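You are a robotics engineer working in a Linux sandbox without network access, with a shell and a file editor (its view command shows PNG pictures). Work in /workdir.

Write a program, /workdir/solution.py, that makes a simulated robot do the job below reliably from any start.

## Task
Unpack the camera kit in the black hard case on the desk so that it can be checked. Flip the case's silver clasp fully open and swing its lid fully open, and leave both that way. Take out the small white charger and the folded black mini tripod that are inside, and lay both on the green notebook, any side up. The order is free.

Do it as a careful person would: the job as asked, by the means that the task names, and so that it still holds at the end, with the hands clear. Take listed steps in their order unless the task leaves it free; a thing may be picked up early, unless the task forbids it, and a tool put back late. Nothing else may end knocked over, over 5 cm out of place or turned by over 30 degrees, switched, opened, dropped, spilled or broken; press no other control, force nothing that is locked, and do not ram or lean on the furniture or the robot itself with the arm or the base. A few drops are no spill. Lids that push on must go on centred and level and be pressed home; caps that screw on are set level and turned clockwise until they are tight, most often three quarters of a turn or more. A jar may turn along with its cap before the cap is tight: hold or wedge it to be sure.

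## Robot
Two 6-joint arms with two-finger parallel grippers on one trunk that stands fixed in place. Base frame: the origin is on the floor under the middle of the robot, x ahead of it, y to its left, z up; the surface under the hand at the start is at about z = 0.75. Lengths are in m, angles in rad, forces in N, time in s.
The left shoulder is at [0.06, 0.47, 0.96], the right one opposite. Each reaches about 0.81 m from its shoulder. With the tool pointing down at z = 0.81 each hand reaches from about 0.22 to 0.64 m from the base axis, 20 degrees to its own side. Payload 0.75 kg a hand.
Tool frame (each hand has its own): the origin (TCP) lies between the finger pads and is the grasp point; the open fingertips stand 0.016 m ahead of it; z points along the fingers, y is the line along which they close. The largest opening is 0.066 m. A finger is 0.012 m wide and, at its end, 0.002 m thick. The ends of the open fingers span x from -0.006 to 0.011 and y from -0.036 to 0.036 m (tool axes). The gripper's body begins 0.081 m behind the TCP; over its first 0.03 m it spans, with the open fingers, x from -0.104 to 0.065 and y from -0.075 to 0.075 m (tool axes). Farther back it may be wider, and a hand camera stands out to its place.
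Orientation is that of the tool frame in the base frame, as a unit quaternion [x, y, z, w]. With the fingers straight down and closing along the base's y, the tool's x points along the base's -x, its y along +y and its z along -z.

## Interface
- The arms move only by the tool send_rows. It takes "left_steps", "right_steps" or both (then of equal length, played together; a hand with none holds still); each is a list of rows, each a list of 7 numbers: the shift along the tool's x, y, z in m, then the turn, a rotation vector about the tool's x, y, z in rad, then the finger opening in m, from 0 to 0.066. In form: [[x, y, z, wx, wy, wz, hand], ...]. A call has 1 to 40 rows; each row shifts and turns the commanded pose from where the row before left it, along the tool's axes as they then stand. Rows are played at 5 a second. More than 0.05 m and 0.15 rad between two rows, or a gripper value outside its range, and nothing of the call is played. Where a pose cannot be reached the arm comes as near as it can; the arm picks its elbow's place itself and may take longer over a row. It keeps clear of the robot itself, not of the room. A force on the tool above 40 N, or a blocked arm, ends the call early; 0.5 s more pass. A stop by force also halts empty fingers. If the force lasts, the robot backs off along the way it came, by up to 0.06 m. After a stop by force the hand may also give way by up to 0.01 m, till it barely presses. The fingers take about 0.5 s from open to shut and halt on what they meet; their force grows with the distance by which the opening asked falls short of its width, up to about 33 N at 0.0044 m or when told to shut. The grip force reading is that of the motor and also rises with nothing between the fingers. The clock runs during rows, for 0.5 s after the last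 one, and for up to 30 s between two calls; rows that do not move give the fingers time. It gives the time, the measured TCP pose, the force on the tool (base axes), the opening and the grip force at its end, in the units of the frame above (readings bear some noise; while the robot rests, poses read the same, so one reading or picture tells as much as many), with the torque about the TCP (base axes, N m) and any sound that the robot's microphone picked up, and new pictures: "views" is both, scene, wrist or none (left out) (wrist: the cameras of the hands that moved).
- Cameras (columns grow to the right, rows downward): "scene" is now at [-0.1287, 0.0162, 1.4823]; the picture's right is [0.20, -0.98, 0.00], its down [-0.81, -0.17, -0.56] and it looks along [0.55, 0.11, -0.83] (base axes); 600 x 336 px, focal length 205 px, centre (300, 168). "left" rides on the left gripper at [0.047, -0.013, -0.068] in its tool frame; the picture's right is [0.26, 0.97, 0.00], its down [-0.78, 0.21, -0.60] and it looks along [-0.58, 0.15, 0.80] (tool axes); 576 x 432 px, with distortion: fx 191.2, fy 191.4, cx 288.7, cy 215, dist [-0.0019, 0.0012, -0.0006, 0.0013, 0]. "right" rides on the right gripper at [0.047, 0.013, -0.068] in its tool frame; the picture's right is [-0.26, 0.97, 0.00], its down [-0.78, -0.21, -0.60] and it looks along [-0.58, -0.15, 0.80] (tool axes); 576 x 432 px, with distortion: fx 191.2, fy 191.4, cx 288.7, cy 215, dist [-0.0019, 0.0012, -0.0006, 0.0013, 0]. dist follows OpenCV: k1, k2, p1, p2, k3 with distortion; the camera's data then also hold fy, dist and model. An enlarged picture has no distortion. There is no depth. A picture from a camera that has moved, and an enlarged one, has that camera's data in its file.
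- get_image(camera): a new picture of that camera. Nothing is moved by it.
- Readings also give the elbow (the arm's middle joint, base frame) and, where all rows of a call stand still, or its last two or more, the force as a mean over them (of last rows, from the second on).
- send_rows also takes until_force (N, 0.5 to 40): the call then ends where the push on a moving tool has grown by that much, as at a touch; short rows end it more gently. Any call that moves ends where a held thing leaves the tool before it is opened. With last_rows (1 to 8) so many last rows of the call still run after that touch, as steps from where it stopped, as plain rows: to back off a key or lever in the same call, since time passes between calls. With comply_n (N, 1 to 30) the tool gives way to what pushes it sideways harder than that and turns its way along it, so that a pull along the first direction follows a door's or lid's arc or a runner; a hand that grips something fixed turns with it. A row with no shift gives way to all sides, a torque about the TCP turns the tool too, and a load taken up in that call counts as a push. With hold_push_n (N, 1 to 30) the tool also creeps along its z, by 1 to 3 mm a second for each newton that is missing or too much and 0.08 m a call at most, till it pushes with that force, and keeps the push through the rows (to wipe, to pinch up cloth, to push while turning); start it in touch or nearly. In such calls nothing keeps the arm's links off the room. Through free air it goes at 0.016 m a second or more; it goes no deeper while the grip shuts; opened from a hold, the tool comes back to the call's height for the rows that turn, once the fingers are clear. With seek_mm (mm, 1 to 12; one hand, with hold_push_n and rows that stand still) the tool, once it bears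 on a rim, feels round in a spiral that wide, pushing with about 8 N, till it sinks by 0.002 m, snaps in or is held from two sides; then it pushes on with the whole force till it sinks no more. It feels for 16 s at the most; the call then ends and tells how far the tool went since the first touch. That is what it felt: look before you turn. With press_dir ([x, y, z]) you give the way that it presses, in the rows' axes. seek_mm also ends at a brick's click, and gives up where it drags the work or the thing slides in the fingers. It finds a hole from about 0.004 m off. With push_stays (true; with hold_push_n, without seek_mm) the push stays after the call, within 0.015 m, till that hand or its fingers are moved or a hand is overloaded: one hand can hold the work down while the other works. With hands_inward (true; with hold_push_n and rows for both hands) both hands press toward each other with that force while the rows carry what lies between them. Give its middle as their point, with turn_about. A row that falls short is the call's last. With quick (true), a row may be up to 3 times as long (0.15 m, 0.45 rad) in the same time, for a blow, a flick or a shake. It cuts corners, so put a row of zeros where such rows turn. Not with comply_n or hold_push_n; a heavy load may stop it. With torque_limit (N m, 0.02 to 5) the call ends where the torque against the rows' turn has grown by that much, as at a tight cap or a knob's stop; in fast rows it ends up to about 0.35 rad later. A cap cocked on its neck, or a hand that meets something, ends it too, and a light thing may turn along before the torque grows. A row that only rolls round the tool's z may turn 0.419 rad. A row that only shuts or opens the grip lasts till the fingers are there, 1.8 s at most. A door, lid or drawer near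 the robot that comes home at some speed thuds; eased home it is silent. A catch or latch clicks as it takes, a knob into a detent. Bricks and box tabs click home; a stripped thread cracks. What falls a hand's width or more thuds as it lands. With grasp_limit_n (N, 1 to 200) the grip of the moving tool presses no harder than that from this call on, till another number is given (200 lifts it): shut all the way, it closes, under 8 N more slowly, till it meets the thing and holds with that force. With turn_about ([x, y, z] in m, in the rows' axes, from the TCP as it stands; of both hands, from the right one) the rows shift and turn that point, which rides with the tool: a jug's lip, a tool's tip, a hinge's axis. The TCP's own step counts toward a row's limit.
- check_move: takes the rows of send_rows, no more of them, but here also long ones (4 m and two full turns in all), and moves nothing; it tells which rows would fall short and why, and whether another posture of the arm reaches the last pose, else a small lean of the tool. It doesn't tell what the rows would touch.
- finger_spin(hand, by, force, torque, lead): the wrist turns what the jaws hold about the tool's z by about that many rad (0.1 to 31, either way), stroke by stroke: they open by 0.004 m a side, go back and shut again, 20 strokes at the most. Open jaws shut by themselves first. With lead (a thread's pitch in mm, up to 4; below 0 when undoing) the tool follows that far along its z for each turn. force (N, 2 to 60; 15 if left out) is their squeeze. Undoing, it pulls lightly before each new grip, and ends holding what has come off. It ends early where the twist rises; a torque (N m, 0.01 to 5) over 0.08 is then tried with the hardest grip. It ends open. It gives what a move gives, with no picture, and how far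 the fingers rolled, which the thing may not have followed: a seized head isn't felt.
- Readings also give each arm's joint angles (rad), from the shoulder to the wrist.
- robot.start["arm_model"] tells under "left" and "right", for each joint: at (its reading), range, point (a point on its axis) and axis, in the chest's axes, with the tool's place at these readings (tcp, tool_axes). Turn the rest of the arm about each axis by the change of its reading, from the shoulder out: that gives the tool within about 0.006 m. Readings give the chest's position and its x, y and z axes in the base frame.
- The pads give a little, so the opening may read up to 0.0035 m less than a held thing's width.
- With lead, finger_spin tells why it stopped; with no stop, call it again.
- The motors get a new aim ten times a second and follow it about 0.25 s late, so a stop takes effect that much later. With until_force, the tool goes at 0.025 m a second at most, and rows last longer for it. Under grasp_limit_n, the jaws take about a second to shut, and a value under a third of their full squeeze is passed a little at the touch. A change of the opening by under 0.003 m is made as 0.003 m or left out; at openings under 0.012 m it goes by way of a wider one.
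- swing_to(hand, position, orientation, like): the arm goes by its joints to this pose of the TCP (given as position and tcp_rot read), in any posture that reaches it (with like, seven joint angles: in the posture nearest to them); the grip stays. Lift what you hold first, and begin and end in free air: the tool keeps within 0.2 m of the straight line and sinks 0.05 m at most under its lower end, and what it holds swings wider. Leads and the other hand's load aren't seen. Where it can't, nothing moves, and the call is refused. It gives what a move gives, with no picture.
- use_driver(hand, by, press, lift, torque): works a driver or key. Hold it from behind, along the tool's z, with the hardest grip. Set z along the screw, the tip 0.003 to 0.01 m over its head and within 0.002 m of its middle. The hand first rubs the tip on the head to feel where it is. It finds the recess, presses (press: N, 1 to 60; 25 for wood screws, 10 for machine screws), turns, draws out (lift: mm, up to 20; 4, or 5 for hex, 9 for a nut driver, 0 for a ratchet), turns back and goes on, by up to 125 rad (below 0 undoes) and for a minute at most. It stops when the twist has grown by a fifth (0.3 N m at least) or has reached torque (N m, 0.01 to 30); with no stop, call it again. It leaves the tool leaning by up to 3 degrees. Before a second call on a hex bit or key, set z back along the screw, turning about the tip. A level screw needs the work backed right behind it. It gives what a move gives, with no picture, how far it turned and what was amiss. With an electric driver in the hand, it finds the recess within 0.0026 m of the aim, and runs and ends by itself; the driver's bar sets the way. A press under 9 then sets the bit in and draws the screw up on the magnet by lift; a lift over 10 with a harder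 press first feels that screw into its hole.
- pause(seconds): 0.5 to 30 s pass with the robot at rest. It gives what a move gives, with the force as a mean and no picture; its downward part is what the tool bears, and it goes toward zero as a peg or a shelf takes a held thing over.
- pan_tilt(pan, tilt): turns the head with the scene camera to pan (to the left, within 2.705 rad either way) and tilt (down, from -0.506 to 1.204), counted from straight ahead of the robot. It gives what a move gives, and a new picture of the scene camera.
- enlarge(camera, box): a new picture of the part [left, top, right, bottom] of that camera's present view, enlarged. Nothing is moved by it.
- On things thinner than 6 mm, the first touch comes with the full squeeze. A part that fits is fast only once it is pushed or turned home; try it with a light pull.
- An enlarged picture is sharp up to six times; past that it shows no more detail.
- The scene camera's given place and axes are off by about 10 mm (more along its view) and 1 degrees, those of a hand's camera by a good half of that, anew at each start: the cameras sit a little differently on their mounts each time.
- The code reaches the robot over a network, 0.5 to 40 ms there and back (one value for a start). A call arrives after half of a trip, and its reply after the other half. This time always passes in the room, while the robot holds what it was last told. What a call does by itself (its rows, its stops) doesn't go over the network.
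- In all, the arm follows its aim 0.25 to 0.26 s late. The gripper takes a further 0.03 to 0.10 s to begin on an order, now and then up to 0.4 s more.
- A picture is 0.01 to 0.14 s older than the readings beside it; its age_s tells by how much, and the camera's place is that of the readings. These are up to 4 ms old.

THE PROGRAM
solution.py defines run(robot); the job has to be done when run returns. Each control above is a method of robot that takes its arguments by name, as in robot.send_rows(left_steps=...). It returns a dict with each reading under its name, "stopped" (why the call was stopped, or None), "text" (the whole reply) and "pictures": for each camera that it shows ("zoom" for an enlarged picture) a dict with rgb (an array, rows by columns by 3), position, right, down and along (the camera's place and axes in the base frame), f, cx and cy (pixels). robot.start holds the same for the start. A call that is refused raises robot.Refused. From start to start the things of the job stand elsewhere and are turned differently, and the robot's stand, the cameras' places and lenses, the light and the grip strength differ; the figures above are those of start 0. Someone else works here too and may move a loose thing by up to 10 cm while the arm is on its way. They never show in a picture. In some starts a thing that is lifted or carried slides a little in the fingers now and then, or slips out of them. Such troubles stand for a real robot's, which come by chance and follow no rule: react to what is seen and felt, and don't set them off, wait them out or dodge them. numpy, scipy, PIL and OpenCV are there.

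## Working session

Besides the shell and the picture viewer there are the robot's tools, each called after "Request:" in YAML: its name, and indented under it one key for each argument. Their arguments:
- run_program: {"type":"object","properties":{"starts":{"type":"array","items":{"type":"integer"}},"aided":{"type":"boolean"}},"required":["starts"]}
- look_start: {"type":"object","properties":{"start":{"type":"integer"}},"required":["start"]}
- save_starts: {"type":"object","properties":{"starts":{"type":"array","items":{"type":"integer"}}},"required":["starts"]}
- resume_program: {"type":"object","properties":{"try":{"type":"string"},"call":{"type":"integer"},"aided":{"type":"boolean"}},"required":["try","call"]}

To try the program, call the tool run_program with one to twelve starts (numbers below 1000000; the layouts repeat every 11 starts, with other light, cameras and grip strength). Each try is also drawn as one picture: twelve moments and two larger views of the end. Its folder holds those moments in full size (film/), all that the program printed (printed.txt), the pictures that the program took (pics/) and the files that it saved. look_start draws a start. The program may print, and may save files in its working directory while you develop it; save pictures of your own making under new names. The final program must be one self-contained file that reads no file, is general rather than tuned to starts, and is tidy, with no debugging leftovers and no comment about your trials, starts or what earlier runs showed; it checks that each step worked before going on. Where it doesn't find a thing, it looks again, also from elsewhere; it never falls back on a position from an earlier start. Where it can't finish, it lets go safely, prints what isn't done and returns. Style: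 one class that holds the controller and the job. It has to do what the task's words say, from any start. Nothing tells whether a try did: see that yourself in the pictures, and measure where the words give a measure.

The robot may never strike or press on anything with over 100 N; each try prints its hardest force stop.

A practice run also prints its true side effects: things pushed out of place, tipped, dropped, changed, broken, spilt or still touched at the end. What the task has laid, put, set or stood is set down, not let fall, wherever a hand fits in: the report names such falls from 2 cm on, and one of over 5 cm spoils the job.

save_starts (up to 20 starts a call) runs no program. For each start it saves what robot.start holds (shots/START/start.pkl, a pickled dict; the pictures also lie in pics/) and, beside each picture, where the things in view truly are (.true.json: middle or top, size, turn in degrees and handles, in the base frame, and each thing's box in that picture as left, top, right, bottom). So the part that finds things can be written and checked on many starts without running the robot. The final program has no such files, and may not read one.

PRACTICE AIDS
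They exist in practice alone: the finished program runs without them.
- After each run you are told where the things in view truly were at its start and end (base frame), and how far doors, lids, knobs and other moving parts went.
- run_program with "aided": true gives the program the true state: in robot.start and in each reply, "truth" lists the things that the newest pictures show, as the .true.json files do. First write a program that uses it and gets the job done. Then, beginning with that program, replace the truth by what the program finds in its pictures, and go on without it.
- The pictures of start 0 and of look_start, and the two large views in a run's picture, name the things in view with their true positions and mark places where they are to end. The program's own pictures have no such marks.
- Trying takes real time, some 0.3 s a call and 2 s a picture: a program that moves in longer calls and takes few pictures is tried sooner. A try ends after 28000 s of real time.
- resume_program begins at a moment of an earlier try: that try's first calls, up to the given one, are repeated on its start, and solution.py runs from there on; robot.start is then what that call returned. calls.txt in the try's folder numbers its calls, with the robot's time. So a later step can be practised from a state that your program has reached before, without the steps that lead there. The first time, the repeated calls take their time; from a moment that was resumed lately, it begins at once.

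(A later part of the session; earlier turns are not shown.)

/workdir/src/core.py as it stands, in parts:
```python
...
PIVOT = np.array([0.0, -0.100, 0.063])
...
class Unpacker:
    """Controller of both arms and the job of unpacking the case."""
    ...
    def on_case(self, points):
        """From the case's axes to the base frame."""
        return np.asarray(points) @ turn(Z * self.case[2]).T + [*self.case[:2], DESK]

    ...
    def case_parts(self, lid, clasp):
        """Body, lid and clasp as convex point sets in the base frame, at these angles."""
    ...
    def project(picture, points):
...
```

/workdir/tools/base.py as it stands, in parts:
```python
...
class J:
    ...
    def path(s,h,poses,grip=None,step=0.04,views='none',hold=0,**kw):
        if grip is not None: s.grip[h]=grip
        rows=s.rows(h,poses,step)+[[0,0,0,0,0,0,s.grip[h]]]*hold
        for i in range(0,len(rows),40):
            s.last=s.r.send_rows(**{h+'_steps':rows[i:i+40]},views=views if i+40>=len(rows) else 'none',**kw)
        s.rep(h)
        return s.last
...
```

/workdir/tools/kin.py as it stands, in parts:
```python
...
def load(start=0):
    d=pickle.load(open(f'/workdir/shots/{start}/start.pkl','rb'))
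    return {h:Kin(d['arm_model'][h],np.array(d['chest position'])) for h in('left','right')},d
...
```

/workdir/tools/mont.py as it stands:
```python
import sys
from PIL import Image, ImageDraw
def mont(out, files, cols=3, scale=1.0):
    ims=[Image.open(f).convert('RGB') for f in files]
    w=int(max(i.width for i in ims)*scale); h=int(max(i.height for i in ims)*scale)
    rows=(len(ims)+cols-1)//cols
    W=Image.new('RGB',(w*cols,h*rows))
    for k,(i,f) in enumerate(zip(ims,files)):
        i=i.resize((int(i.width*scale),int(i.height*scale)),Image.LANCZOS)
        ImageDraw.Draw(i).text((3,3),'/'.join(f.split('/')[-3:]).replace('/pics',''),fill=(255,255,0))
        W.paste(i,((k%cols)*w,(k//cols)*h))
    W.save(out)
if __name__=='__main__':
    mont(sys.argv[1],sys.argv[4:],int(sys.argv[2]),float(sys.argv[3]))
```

Request:
run_program:
  starts: [1,2]
  aided: true

```text
start 1: the program ran to its end; ended at 130 s after 91 calls; force stops 0; side effects: none; picture: runs/013_start1/film.png
truly, at the start (base frame, m): hard case clasp middle [0.36, 0.047, 0.826], turned to 0.0 degrees (shut 0.0, open 100.0); hard case lid middle [0.36, 0.149, 0.849], turned to -0.0 degrees (shut 0.0, open 115.0); notebook middle [0.326, -0.221, 0.756], turned 159.0 degrees; hard case middle [0.36, 0.146, 0.789], turned 0.0 degrees
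truly, at the end (base frame, m): hard case clasp middle [0.36, 0.041, 0.808], turned to 100.0 degrees (shut 0.0, open 100.0); hard case lid middle [0.358, 0.308, 0.909], turned to 115.0 degrees (shut 0.0, open 115.0); plug charger middle [0.334, 0.153, 0.766], turned -89.0 degrees; notebook middle [0.326, -0.221, 0.756], turned 159.0 degrees; folded mini tripod middle [0.394, 0.099, 0.766], turned -90.0 degrees; hard case middle [0.359, 0.149, 0.789], turned 1.0 degrees; front tripod leg middle [0.384, 0.156, 0.774], turned to -0.0 degrees (shut 0.0, open 55.0); rear tripod leg middle [0.397, 0.156, 0.769], turned to -0.0 degrees (shut 0.0, open 55.0); lower tripod leg middle [0.386, 0.156, 0.76], turned to -0.0 degrees (shut 0.0, open 55.0)
truly, parts that move: hard case clasp turns from 0 (shut) to 100 (open) degrees: 0 at the start, 0 to 100 on the way, 100 at the end; hard case lid turns from 0 (shut) to 115 (open) degrees: -0 at the start, -0 to 115 on the way, 115 at the end; cable drawer slides from 0 (shut) to 312 (open) mm: 0 at the start, 0 to 0 on the way, 0 at the end; pencil drawer slides from 0 (shut) to 312 (open) mm: 0 at the start, 0 to 0 on the way, 0 at the end; front tripod leg turns from 0 (shut) to 55 (open) degrees: -0 at the start, -0 to -0 on the way, -0 at the end; rear tripod leg turns from 0 (shut) to 55 (open) degrees: -0 at the start, -0 to -0 on the way, -0 at the end; lower tripod leg turns from 0 (shut) to 55 (open) degrees: -0 at the start, -0 to -0 on the way, -0 at the end
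74  
   open_lid left err [-1.2 -0.7  1.4] F [0.9, -9.6, -2.8] q5 1.59  
   open_lid left err [ 0.2 -2.1  3. ] F [1.2, -14.1, -5.9] q5 1.42  
   open_lid right err [2.1 0.  2.6] F [12.3, 14.9, -4.3] q5 0.66  
   park right err [ 3.2  1.3 13.5] F [11.8, 7.6, 1.5] q5 1.05  
   open_lid left err [-0.8 -2.1  2.6] F [0.8, 0.4, 4.6] q5 0.66  
   open_lid left err [-1.4 -2.4  8. ] F [3.0, -3.3, -7.6] q5 1.05  
## open t 113.9 [('hard case clasp', 100.0, [0.36, 0.041, 0.808], None), ('hard case lid', 115.0, [0.358, 0.308, 0.909], None), ('plug charger', None, [0.334, 0.153, 0.766], -89.0), ('folded mini tripod', None, [0.394, 0.099, 0.766], -90.0), ('hard case', None, [0.359, 0.149, 0.789], 1.0)]
  v019 track_case x [   -1.1     1.     14.1     6.6 -1139.7] sd [  0.6   0.9   7.9   3.3 769.9] share 0.75
  v020 track_case x [  0.2  -0.4   0.4   6.4 143.4] sd [  0.4   0.6   4.8   2.2 461.3] share 0.70
case [342.1 158.7   2.7] 114.00374102730838
   sight left err [ 0.2  0.9 -1. ] F [-10.1, 10.9, -2.1] q5 1.33  
  v021 register x [ -2.6  -1.2  -0.3  10.5 -12.8   7.8] sd [0.7 1.4 0.5 7.6 4.5 2.3] share 0.80
    left shift [-15.9   9.9  -0.7] twist [ 1.9  2.7 -0.3]
   sight left err [-2.1  1.9 -2. ] F [-6.2, 4.9, 1.0] q5 1.12  
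  v022 register x [-0.4  1.   0.3 -0.6 -2.8 -0.4] sd [0.5 1.1 0.4 8.7 6.3 3.5] share 0.75
    left shift [-16.3  10.9  -0.4] twist [ 1.9  2.5 -0.3]
   sight left err [-1.   1.1 -0.3] F [-10.2, 14.0, -1.0] q5 1.16  
  v023 register x [  0.7   2.6   0.3   1.2 -10.6  -2.2] sd [ 1.6  1.3  0.6  9.  20.1  4.3] share 1.00
    left shift [-15.6  13.5  -0.1] twist [ 2.   1.9 -0.5]
{'name': 'plug charger', 'centre': [0.334, 0.153, 0.766], 'size': [0.062, 0.036, 0.024], 'yaw': -89.0, 'tilt': 0, 'foot_top_z': [0.754, 0.778]}
{'name': 'folded mini tripod', 'centre': [0.394, 0.099, 0.766], 'size': [0.052, 0.038, 0.027], 'yaw': -90.0, 'tilt': 20, 'foot_top_z': [0.746, 0.785]}
{'name': 'front tripod leg', 'centre': [0.384, 0.156, 0.774], 'moves': 'turns', 'axis': [0.77, 0.0, 0.64], 'pivot': [0.384, 0.123, 0.773], 'now': -0.0, 'shut_open': [0.0, 55.0]}
{'name': 'rear tripod leg', 'centre': [0.397, 0.156, 0.769], 'moves': 'turns', 'axis': [0.17, 0.0, -0.99], 'pivot': [0.396, 0.123, 0.769], 'now': -0.0, 'shut_open': [0.0, 55.0]}
{'name': 'lower tripod leg', 'centre': [0.386, 0.156, 0.76], 'moves': 'turns', 'axis': [-0.94, 0.0, 0.35], 'pivot': [0.386, 0.123, 0.76], 'now': -0.0, 'shut_open': [0.0, 55.0]}
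   park left err [ 0.5 -1.   4.3] F [0.3, -1.5, -7.9] q5 1.63

start 2: the program crashed; ended at 116 s after 82 calls; force stops 0; side effects: none; picture: runs/013_start2/film.png
truly, at the start (base frame, m): hard case clasp middle [0.36, -0.003, 0.826], turned to 0.0 degrees (shut 0.0, open 100.0); hard case lid middle [0.36, 0.099, 0.849], turned to -0.0 degrees (shut 0.0, open 115.0); notebook middle [0.397, -0.291, 0.756], turned -7.0 degrees; hard case middle [0.36, 0.096, 0.789], turned 0.0 degrees
truly, at the end (base frame, m): hard case clasp middle [0.362, -0.003, 0.81], turned to 91.0 degrees (shut 0.0, open 100.0); hard case lid middle [0.36, 0.265, 0.909], turned to 115.0 degrees (shut 0.0, open 115.0); plug charger middle [0.336, 0.11, 0.766], turned -89.0 degrees; notebook middle [0.397, -0.291, 0.756], turned -7.0 degrees; folded mini tripod middle [0.396, 0.056, 0.766], turned -90.0 degrees; hard case middle [0.361, 0.106, 0.789], turned 1.0 degrees; front tripod leg middle [0.386, 0.113, 0.774], turned to -0.0 degrees (shut 0.0, open 55.0); rear tripod leg middle [0.399, 0.113, 0.769], turned to -0.0 degrees (shut 0.0, open 55.0); lower tripod leg middle [0.388, 0.113, 0.76], turned to -0.0 degrees (shut 0.0, open 55.0); cable drawer middle [0.412, -0.137, 0.644], slid to 0.0 (shut 0.0, open 0.312); drawstring bag middle [0.727, 0.109, 0.757]
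truly, parts that move: hard case clasp turns from 0 (shut) to 100 (open) degrees: 0 at the start, 0 to 91 on the way, 91 at the end; hard case lid turns from 0 (shut) to 115 (open) degrees: -0 at the start, -0 to 115 on the way, 115 at the end; cable drawer slides from 0 (shut) to 312 (open) mm: 0 at the start, 0 to 0 on the way, 0 at the end; pencil drawer slides from 0 (shut) to 312 (open) mm: 0 at the start, 0 to 0 on the way, 0 at the end; front tripod leg turns from 0 (shut) to 55 (open) degrees: -0 at the start, -0 to -0 on the way, -0 at the end; rear tripod leg turns from 0 (shut) to 55 (open) degrees: -0 at the start, -0 to -0 on the way, -0 at the end; lower tripod leg turns from 0 (shut) to 55 (open) degrees: -0 at the start, -0 to -0 on the way, -0 at the end
.12204585849044
   sight left err [-1.1  0.6 -1. ] F [0.1, -0.5, -3.9] q5 1.44  
  v021 register x [ 0.1  4.  -0.3 25.   2.1  1.3] sd [0.9 1.7 0.5 9.1 5.4 3.6] share 0.79
    left shift [-16.7 -23.1   1.3] twist [-0.6  4.   1.9]
   sight left err [ 0.5 -1.2  0.5] F [1.3, -1.0, 5.8] q5 1.23  
  v022 register x [ 1.1  2.  -0.   1.7 -2.1  5.9] sd [ 1.   1.7  0.6 12.7 10.   6.9] share 0.56
    left shift [-15.7 -21.2   1.3] twist [-0.5  3.8  2.2]
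   sight left err [-0.1 -0.1  0.2] F [-2.5, 4.5, 2.8] q5 1.27  
Traceback (most recent call last):
  File "solution.py", line 646, in run
    Dev(robot).work()
    ~~~~~~~~~~~~~~~^^
  File "solution.py", line 635, in work
    self.sight('left', np.array(tip), axes)
    ~~~~~~~~~~^^^^^^^^^^^^^^^^^^^^^^^^^^^^^
  File "solution.py", line 464, in sight
    return self.register(hand, slid)
           ~~~~~~~~~~~~~^^^^^^^^^^^^
  File "solution.py", line 603, in register
    p = super().register(hand, slid)
  File "solution.py", line 450, in register
    x, doubt, share = self.fit(picture, self.colourfulness(picture),
                      ~~~~~~~~^^^^^^^^^^^^^^^^^^^^^^^^^^^^^^^^^^^^^^
  File "solution.py", line 596, in fit
    x, d, share = super().fit(picture, image, shape, doubt, contrast, only)
                  ~~~~~~~~~~~^^^^^^^^^^^^^^^^^^^^^^^^^^^^^^^^^^^^^^^^^^^^^^
  File "solution.py", line 349, in fit
    pixels, normals, slopes = linearise(z)
                              ~~~~~~~~~^^^
  File "solution.py", line 334, in linearise
    points, normals = self.outline(picture, [np.hstack(part) for part in zip(*shapes)], only)
                      ~~~~~~~~~~~~^^^^^^^^^^^^^^^^^^^^^^^^^^^^^^^^^^^^^^^^^^^^^^^^^^^^^^^^^^^
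  File "solution.py", line 303, in outline
    share = ((at - run[side]) / np.diff(run)[side])[:, None]
                                ~~~~~~~~~~~~^^^^^^
IndexError: index 24 is out of bounds for axis 0 with size 24
```

```bash
cd /workdir; cut -c1-260 runs/013_start1/printed.txt | head -62; echo; cut -c1-260 runs/013_start2/printed.txt | head -70
```

```text
  v001 calibrate x [ 4.  -1.4  0.7] sd [0.2 0.1 0.6] share 0.99
  v002 calibrate x [-0.4  2.6 -3.4] sd [0.2 0.1 0.5] share 1.00
  v003 track_case x [-15.8 -10.5 -12.   -0.3   5.2] sd [ 0.4  0.7  9.   3.5 99.4] share 0.78
  v004 track_case x [-0.4 -0.5  2.  -3.9  0.4] sd [ 0.2  0.4  5.   2.1 25. ] share 0.70
   open_clasp right err [ 1.  -0.7 -4.7] F [-7.9, -12.1, -1.7] q5 1.04  
  v005 track_case x [ 0.1  0.4  0.5 -2.3  3. ] sd [ 0.4  0.7  8.8  3.5 99.5] share 0.74
  v006 track_case x [-0.2 -0.4 -2.  -3.7  0.2] sd [ 0.2  0.4  5.1  2.1 25. ] share 0.69
   sight right err [-1.2 -0.8 -2.4] F [4.4, 7.0, -4.6] q5 0.84  
  v007 register x [-17.3   1.5  -1.2  -5.3   7.7  11.3] sd [ 2.2  1.6  2.2 10.8 10.4  6.7] share 0.88
    right shift [-17.3   1.5  -1.2] twist [-0.3  0.4  0.6]
   sight right err [ 0.  -0.8 -0.1] F [-13.8, -15.1, -1.6] q5 0.85  
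  v008 register x [-0.2  0.3 -0.3  2.  -2.   2.8] sd [1.  1.1 1.7 8.1 8.9 5.6] share 0.74
    right shift [-17.4   1.8  -1.6] twist [-0.2  0.3  0.8]
   clasp [0, 0, 0, 0, 42, 52, 14, 16, 14, 12, 10, 9, 7, 6, 7, 6, 6, 7, 6, 6, 6]
## clasp seen 25 t 15.3 [('hard case clasp', 0.0, [0.36, 0.047, 0.826], None), ('hard case lid', -0.0, [0.36, 0.149, 0.849], None), ('hard case', None, [0.36, 0.146, 0.789], 0.0)]
   flip_clasp right err [-0.5 -0.4 -0.4] F [-2.7, -6.0, -6.8] q5 0.79  
   flip_clasp right err [ 0.   1.1 -1.7] F [10.2, 13.4, -4.2] q5 0.71  
   flip_clasp right err [-0.7  1.1 -4.3] F [-0.9, -0.9, -9.1] q5 0.78  
   sight right err [0.5 0.4 0.8] F [12.1, 17.6, -2.7] q5 0.88  
  v009 register x [-0.5 -3.1 -0.4 -2.7 -2.9 -1.8] sd [0.8 1.3 1.5 7.5 6.7 3.2] share 0.90
    right shift [-18.   -1.3  -2. ] twist [-0.3  0.2  0.7]
   sight right err [ 0.3 -1.   1.7] F [11.9, 11.9, -0.4] q5 0.87  
  v010 register x [ 0.1  0.2  0.3  2.6 -2.5  1.1] sd [0.8 1.  1.4 6.8 7.9 5. ] share 0.74
    right shift [-17.8  -1.1  -1.6] twist [-0.2  0.   0.8]
   clasp [0, 0, 0, 0, 9, 6, 23, 23, 35, 48, 50, 68, 76, 62, 50, 41, 34, 32, 34, 36, 46]
## clasp seen 60 t 34.1 [('hard case clasp', 55.9, [0.36, 0.04, 0.818], None), ('hard case lid', -0.0, [0.36, 0.152, 0.849], None), ('hard case', None, [0.36, 0.149, 0.789], 0.0)]
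   fold_clasp right err [-1.9 -1.9 -1.3] F [-3.6, -1.8, -5.8] q5 0.79  
   fold_clasp right err [ 1.5 -0.7  6.1] F [1.9, 3.4, 10.3] q5 0.67  
   fold_clasp right err [ 1.6 -1.6 -6.7] F [-2.9, -2.1, -10.1] q5 0.78  
   sight right err [ 2.7  0.2 -0. ] F [12.5, 15.9, -3.0] q5 0.88  
  v011 register x [ 0.5  0.8 -0.3  0.2  1.2  4. ] sd [0.8 1.2 1.4 6.7 6.6 3.2] share 0.85
    right shift [-17.3  -0.3  -1.9] twist [-0.2  0.1  1. ]
   sight right err [-0.6 -1.3 -1.8] F [-13.7, -15.3, -0.1] q5 0.87  
  v012 register x [ 0.1  0.4 -0.1 -0.5  0.8  2. ] sd [0.8 0.9 1.4 6.6 7.4 4.9] share 0.73
    right shift [-17.2   0.2  -2. ] twist [-0.2  0.1  1.1]
   clasp [0, 0, 0, 0, 15, 20, 11, 8, 6, 4, 8, 18, 44, 57, 59, 55, 51, 58, 66, 78, 87]
## clasp seen 100 t 53.5 [('hard case clasp', 100.0, [0.36, 0.039, 0.808], None), ('hard case lid', -0.0, [0.36, 0.15, 0.849], None), ('hard case', None, [0.36, 0.147, 0.789], 0.0)]
   sight left err [-1.8  0.2  1.3] F [2.6, -0.9, -2.3] q5 1.36  
  v013 register x [-14.5  10.8  -0.9  19.7  50.4 -13.8] sd [ 1.4  3.1  0.5 19.2  8.8  4.4] share 0.87
    left shift [-14.5  10.8  -0.9] twist [ 1.1  2.9 -0.8]
   sight left err [ 1.2 -0.2  1.4] F [2.3, -2.1, 6.2] q5 1.18  
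  v014 register x [ 1.2  0.3  0.4  3.7  9.1 -0.1] sd [ 0.8  1.6  0.4 11.9  6.3  4.5] share 0.93
    left shift [-13.3  11.1  -0.5] twist [ 1.3  3.4 -0.8]
   park left err [-1.5 -0.8  5.3] F [-0.8, -1.6, -7.9] q5 1.61  
   sight right err [ 1.   0.  -1.4] F [1.9, 4.4, 3.6] q5 0.62  
  v015 register x [ 0.   2.2  1.4  1.8 -4.3 -7. ] sd [ 0.8  0.8  1.2  6.7 10.   3.5] share 0.82
    right shift [-17.2   2.3  -0.6] twist [-0.1 -0.1  0.7]
   sight right err [ 0.  -0.3  1.8] F [2.8, 1.0, 4.9] q5 0.62  
  v016 register x [ 0.1  0.   0.6  1.1 -4.5  0.9] sd [0.4 0.6 0.9 5.2 7.  3.4] share 0.75
    right shift [-17.1   2.3  -0. ] twist [-0.1 -0.4  0.8]
   lift_lid right err [-1.8 -1.2 -3.7] F [0.3, -1.9, 3.0] q5 0.59  
   lift_lid right err [ 0.4 -0.8  3. ] F [-9.2, -14.5, 5.1] q5 0.57  
   lift_lid right err [ 2.1  1.1 -1.8] F [-3.7, -4.0, -6.9] q5 0.60  
## lifted t 79.2 [('hard case clasp', 100.0, [0.36, 0.041, 0.808], None), ('hard case lid', 29.7, [0.36, 0.174, 0.894], None), ('plug charger', None, [0.335, 0.153, 0.766], -90.0), ('folded mini tripod', None, [0.394, 0.098, 0.766], -91.0), ('hard case', None,
  v017 track_case x [  -0.2    3.5   -8.2    2.6 5360.1] sd [  0.8   0.9  13.7   4.1 824.1] share 0.87
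  v018 track_case x [ -0.4   0.6   7.8   5.4 184.6] sd [  0.5   0.6   8.9   2.9 503.8] share 0.75
   open_lid left err [-0.6 -0.5 -0.1] F [-0.4, 13.2, 4.5] q5 1.74  
   open_lid left err [-1.2 -0.7  1.4] F [0.9, -9.6, -2.8] q5 1.59  
   open_lid left err [ 0.2 -2.1  3. ] F [1.2, -14.1, -5.9] q5 1.42  
   open_lid right err [2.1 0.  2.6] F [12.3, 14.9, -4.3] q5 0.66  
   park right err [ 3.2  1.3 13.5] F [11.8, 7.6, 1.5] q5 1.05  
   open_lid left err [-0.8 -2.1  2.6] F [0.8, 0.4, 4.6] q5 0.66  

  v001 calibrate x [-8.2  1.7  4.8] sd [0.2 0.1 0.5] share 0.82
  v002 calibrate x [-8.1 -2.3  3.1] sd [0.1 0.1 0.4] share 0.93
  v003 track_case x [-12.7  -2.8  -5.3   9.    0.7] sd [ 0.4  0.7  8.6  3.5 99.3] share 0.69
  v004 track_case x [ 0.1 -0.1  2.3  9.1  0.4] sd [ 0.3  0.5  5.2  2.4 25. ] share 0.60
   open_clasp right err [ 0.3 -1.6 -1.7] F [-5.5, -7.9, 0.5] q5 1.00  
  v005 track_case x [ 0.1 -0.1 -3.1  8.8 -2.5] sd [ 0.4  0.7  8.4  3.4 99.4] share 0.72
  v006 track_case x [-0.1 -0.   2.4  8.1  0.1] sd [ 0.2  0.5  5.1  2.2 25. ] share 0.61
   sight right err [-0.6  0.3  1.3] F [3.7, 2.4, 6.5] q5 0.81  
  v007 register x [-10.3 -20.4   1.4  22.8  -1.5  11.7] sd [ 1.3  1.6  2.7 11.4  8.6  4.2] share 0.85
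    right shift [-10.3 -20.4   1.4] twist [ 1.3 -0.1  0.7]
   sight right err [-0.4 -1.5 -1.6] F [7.9, 8.9, -3.3] q5 0.82  
  v008 register x [-0.7 -0.2  0.2  3.9 -2.4 -1.3] sd [1.2 0.9 1.8 8.1 8.7 5.7] share 0.67
    right shift [-11.  -20.6   1.6] twist [ 1.5 -0.2  0.6]
   clasp [0, 0, 0, 0, 0, 55, 24, 22, 17, 14, 12, 10, 9, 10, 9, 8, 7, 6, 8, 8, 7]
## clasp seen 25 t 14.0 [('hard case clasp', 0.0, [0.36, -0.003, 0.826], None), ('hard case lid', -0.0, [0.36, 0.099, 0.849], None), ('hard case', None, [0.36, 0.096, 0.789], 0.0)]
   flip_clasp right err [ 0.5 -0.4 -1.8] F [-9.7, -12.0, 2.8] q5 0.75  
   flip_clasp right err [-0.8 -2.2 -2.7] F [11.2, 12.5, -5.3] q5 0.67  
   flip_clasp right err [-0.5 -3.3 -3.5] F [-1.4, 0.2, -9.6] q5 0.74  
   sight right err [ 1.4 -2.  -0.4] F [12.3, 13.3, -1.4] q5 0.85  
  v009 register x [-3.1 -4.1  0.5 -0.1 -1.6 -7.5] sd [0.9 1.2 1.4 6.8 6.8 3.8] share 0.65
    right shift [-14.1 -24.7   2.1] twist [ 1.5 -0.3  0.2]
   sight right err [ 0.7 -1.6 -0. ] F [2.2, 1.3, -6.0] q5 0.85  
  v010 register x [ 0.1  0.1  0.6 -1.2 -2.  -1.2] sd [1.  1.  1.5 6.9 7.9 5.2] share 0.62
    right shift [-13.9 -24.7   2.7] twist [ 1.5 -0.4  0.1]
   clasp [0, 0, 0, 0, 0, 11, 29, 18, 62, 56, 18, 16, 16, 17, 19, 18, 19, 19, 18, 18, 18]
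## clasp seen 40 t 30.3 [('hard case clasp', 39.3, [0.361, -0.008, 0.821], None), ('hard case lid', -0.0, [0.361, 0.101, 0.849], None), ('hard case', None, [0.361, 0.098, 0.789], 0.0)]
   fold_clasp right err [-1.  -1.1  0.9] F [0.1, -1.6, 4.4] q5 0.76  
   fold_clasp right err [-0.1 -2.2  3.1] F [2.3, 3.1, 5.0] q5 0.65  
   fold_clasp right err [-1.1 -3.   1.4] F [-0.9, -0.8, -9.2] q5 0.76  
   sight right err [0.1 0.2 4. ] F [6.6, 7.8, -1.2] q5 0.87  
  v011 register x [-2.  -6.9 -0.3  0.2 -0.  -4.2] sd [0.9 1.2 1.4 6.5 7.4 3.3] share 0.66
    right shift [-15.9 -31.6   2.4] twist [ 1.5 -0.4 -0.1]
   sight right err [ 1.1 -2.3 -0.4] F [1.7, 1.5, -5.3] q5 0.87  
  v012 register x [ 0.1  0.2  0.2 -2.  -0.9 -1.6] sd [1.1 1.  1.5 6.5 8.2 5.1] share 0.65
    right shift [-15.8 -31.4   2.7] twist [ 1.4 -0.5 -0.2]
   clasp [0, 0, 0, 0, 0, 11, 9, 9, 8, 10, 24, 59, 69, 53, 44, 46, 53, 58, 56, 58, 54]
## clasp seen 60 t 47.2 [('hard case clasp', 90.5, [0.362, -0.003, 0.81], None), ('hard case lid', -0.0, [0.361, 0.109, 0.849], None), ('hard case', None, [0.361, 0.106, 0.789], 1.0)]
   sight left err [-1.  -1.5 -0.4] F [-11.5, 16.4, -5.0] q5 1.48  
  v013 register x [-22.4 -23.   -0.5 -40.3  23.2  18.8] sd [ 1.6  2.9  1.  15.2 12.5  3.1] share 0.90
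    left shift [-22.4 -23.   -0.5] twist [-2.3  1.3  1.1]
   sight left err [-1.6  1.  -1.4] F [-0.8, 0.1, -8.2] q5 1.34  
  v014 register x [ 5.6 -4.1  2.1  5.2 44.8 10.6] sd [0.5 1.2 0.4 8.8 4.6 2.2] share 1.00
    left shift [-16.9 -27.1   1.6] twist [-2.   3.9  1.7]
   park left err [3.1 0.3 5.4] F [2.7, -3.4, -6.7] q5 1.69  
   sight right err [-0.3  0.9 -0.4] F [0.7, 2.0, 4.9] q5 0.71  
  v015 register x [  4.5  -2.3   0.5 -12.6 -12.2 -26.5] sd [0.9 0.9 1.3 6.9 9.5 8.2] share 0.78
    right shift [-11.2 -33.7   3.1] twist [ 0.6 -1.2 -1.7]
   sight right err [-0.6 -0.   0.5] F [3.3, 1.8, 4.0] q5 0.71  
  v016 register x [ 0.8  0.1  0.3 -5.9 -1.   0.1] sd [0.4 0.5 0.6 4.3 6.7 4.5] share 0.75
    right shift [-10.5 -33.6   3.4] twist [ 0.3 -1.3 -1.7]
   lift_lid right err [0.1 0.9 0.6] F [-8.7, -8.6, 4.0] q5 0.69  
   lift_lid right err [-1.1  0.5 -1.1] F [-9.2, -11.1, 4.4] q5 0.68  
   lift_lid right err [ 1.4  2.3 -6.7] F [-1.5, -0.9, -9.3] q5 0.68  
## lifted t 71.6 [('hard case clasp', 90.6, [0.363, -0.003, 0.81], None), ('hard case lid', 29.9, [0.361, 0.132, 0.894], None), ('plug charger', None, [0.336, 0.11, 0.766], -89.0), ('folded mini tripod', None, [0.396, 0.056, 0.766], -90.0), ('hard case', None,
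  v017 track_case x [   0.9    8.8    6.6    8.9 5429.9] sd [  1.    1.1  15.9   5.4 907.8] share 0.75
  v018 track_case x [ -0.7   1.   -2.2  15.3 371.4] sd [  0.6   0.7   9.    3.5 536. ] share 0.72
   open_lid left err [-0.3  0.9  1.6] F [0.8, 14.5, 5.5] q5 1.76  
   open_lid left err [ 0.   1.8 -0.2] F [0.8, -14.7, -7.9] q5 1.60  
   open_lid left err [-1.  -0.3  1.8] F [1.9, -15.6, -7.7] q5 1.45  
   open_lid right err [1.7 3.2 1.4] F [10.3, 11.8, -4.7] q5 0.77  
   park right err [ 1.7 -1.1  5.6] F [12.2, 7.6, 1.3] q5 1.13  
   open_lid left err [-1.1 -0.9  6.9] F [2.4, -3.5, 3.7] q5 0.56  
   open_lid left err [0.5 1.1 4.1] F [3.5, -4.4, -6.8] q5 0.96  
## open t 104.5 [('hard case clasp', 91.0, [0.362, -0.003, 0.81], None), ('hard case lid', 115.0, [0.36, 0.265, 0.909], None), ('plug charger', None, [0.336, 0.11, 0.766], -89.0), ('folded mini tripod', None, [0.396, 0.056, 0.766], -90.0), ('hard case', None, 
  v019 track_case x [  -0.6    1.     8.2   17.5 -885.1] sd [  0.6   0.8   7.7   3.4 755.8] share 0.84
  v020 track_case x [ 0.3 -0.1 -0.1 17.1  7.1] sd [  0.4   0.5   4.7   2.1 441.3] share 0.78
case [347.3  87.7   8.7] 114.12204585849044
   sight left err [-1.1  0.6 -1. ] F [0.1, -0.5, -3.9] q5 1.44  
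  v021 register x [ 0.1  4.  -0.3 25.   2.1  1.3] sd [0.9 1.7 0.5 9.1 5.4 3.6] share 0.79
    left shift [-16.7 -23.1   1.3] twist [-0.6  4.   1.9]
```

```bash
cd /workdir; python tools/mont.py viz/m.png 4 0.8 runs/013_start2/v0{07,08,09,10,11,12,13,14,15,16,17,18,19,20,21,22}.jpg
```

```text
(no output)
```

View /workdir/viz/m.png

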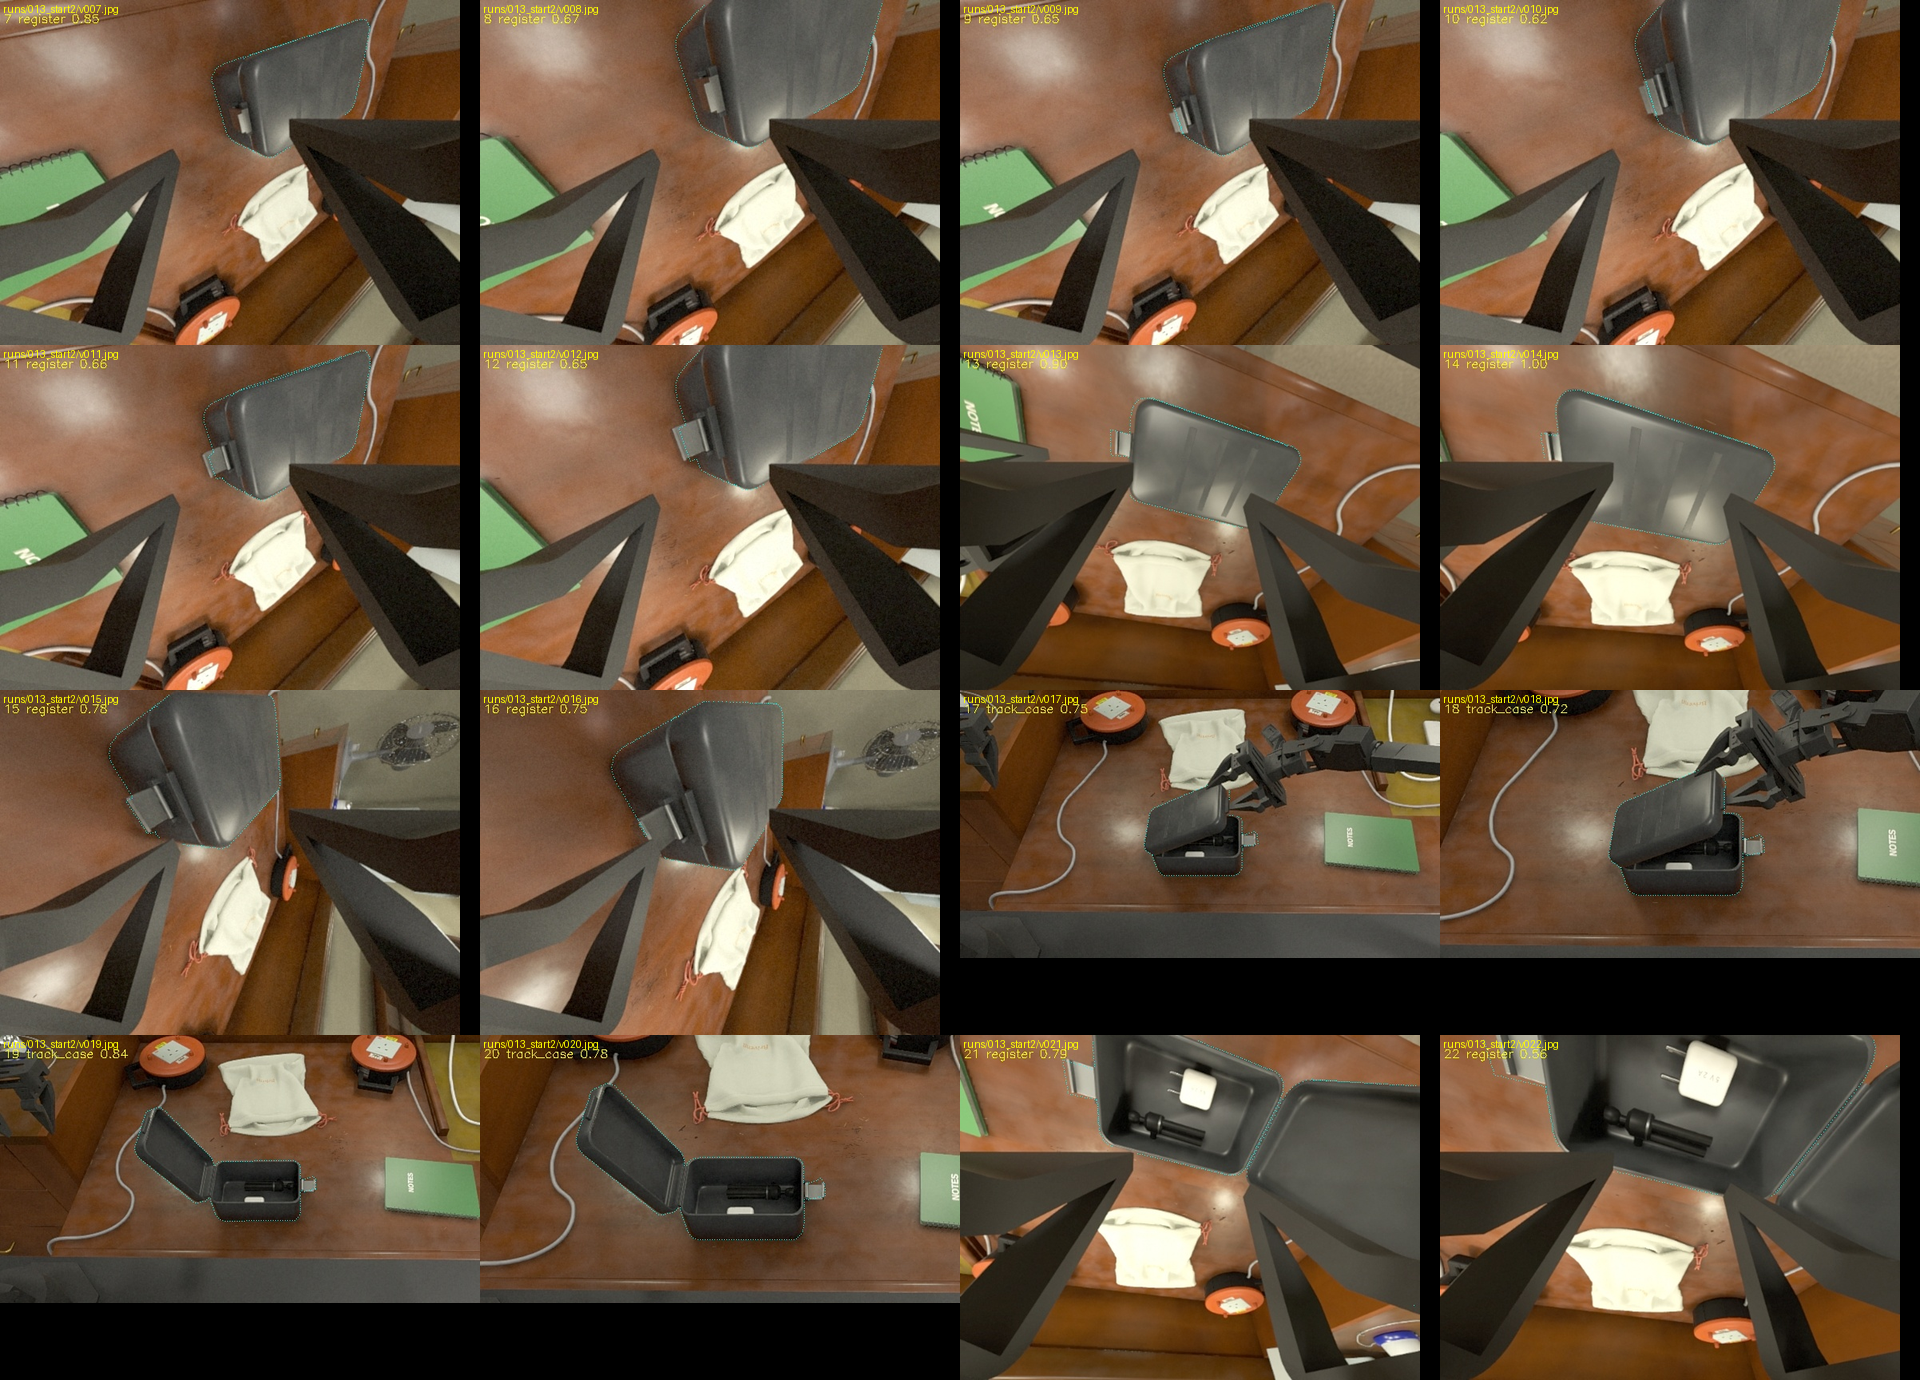

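```bash
cd /workdir; cat > tools/claspview.py <<'EOF'
import pickle,sys,cv2,numpy as np
sys.path.insert(0,'src'); from core import *
class Rb: start=pickle.load(open('shots/1/start.pkl','rb'))
u=Unpacker(Rb)
tiles=[]
for run,angles in (('013_start1',[0,0,55.9,55.9,100,100,None,None,100,100]),('013_start2',[0,0,39.3,39.3,90.5,90.5,None,None,90.5,90.5])):
    K=pickle.load(open(f'runs/{run}/data.pkl','rb'))
    for k,a in zip(K,angles):
        if a is None: continue
        hand,p,case,lid,clasp,pose=k
        u.case=case
        c=u.project(p,u.on_case(PIVOT+[0,-0.008,0.008]))
        S=4;h=50
        im=(255*(p['rgb']/255)**0.7).astype(np.uint8)
        M=np.array([[S,0,-(c[0]-h)*S],[0,S,-(c[1]-h)*S]],float)
        t=cv2.warpAffine(im,M,(2*h*S,2*h*S),flags=cv2.INTER_CUBIC)
        for q in u.project(p,u.case_parts(0,a)[2]):
            cv2.circle(t,tuple(((q-c+h)*S).round().astype(int).tolist()),2,(255,0,255),-1)
        tiles.append(t)
rows=[np.hstack(tiles[i:i+4]) for i in range(0,len(tiles),4)]
cv2.imwrite('viz/m.png',np.vstack(rows)[...,::-1])
EOF
python tools/claspview.py
```

```text
(no output)
```

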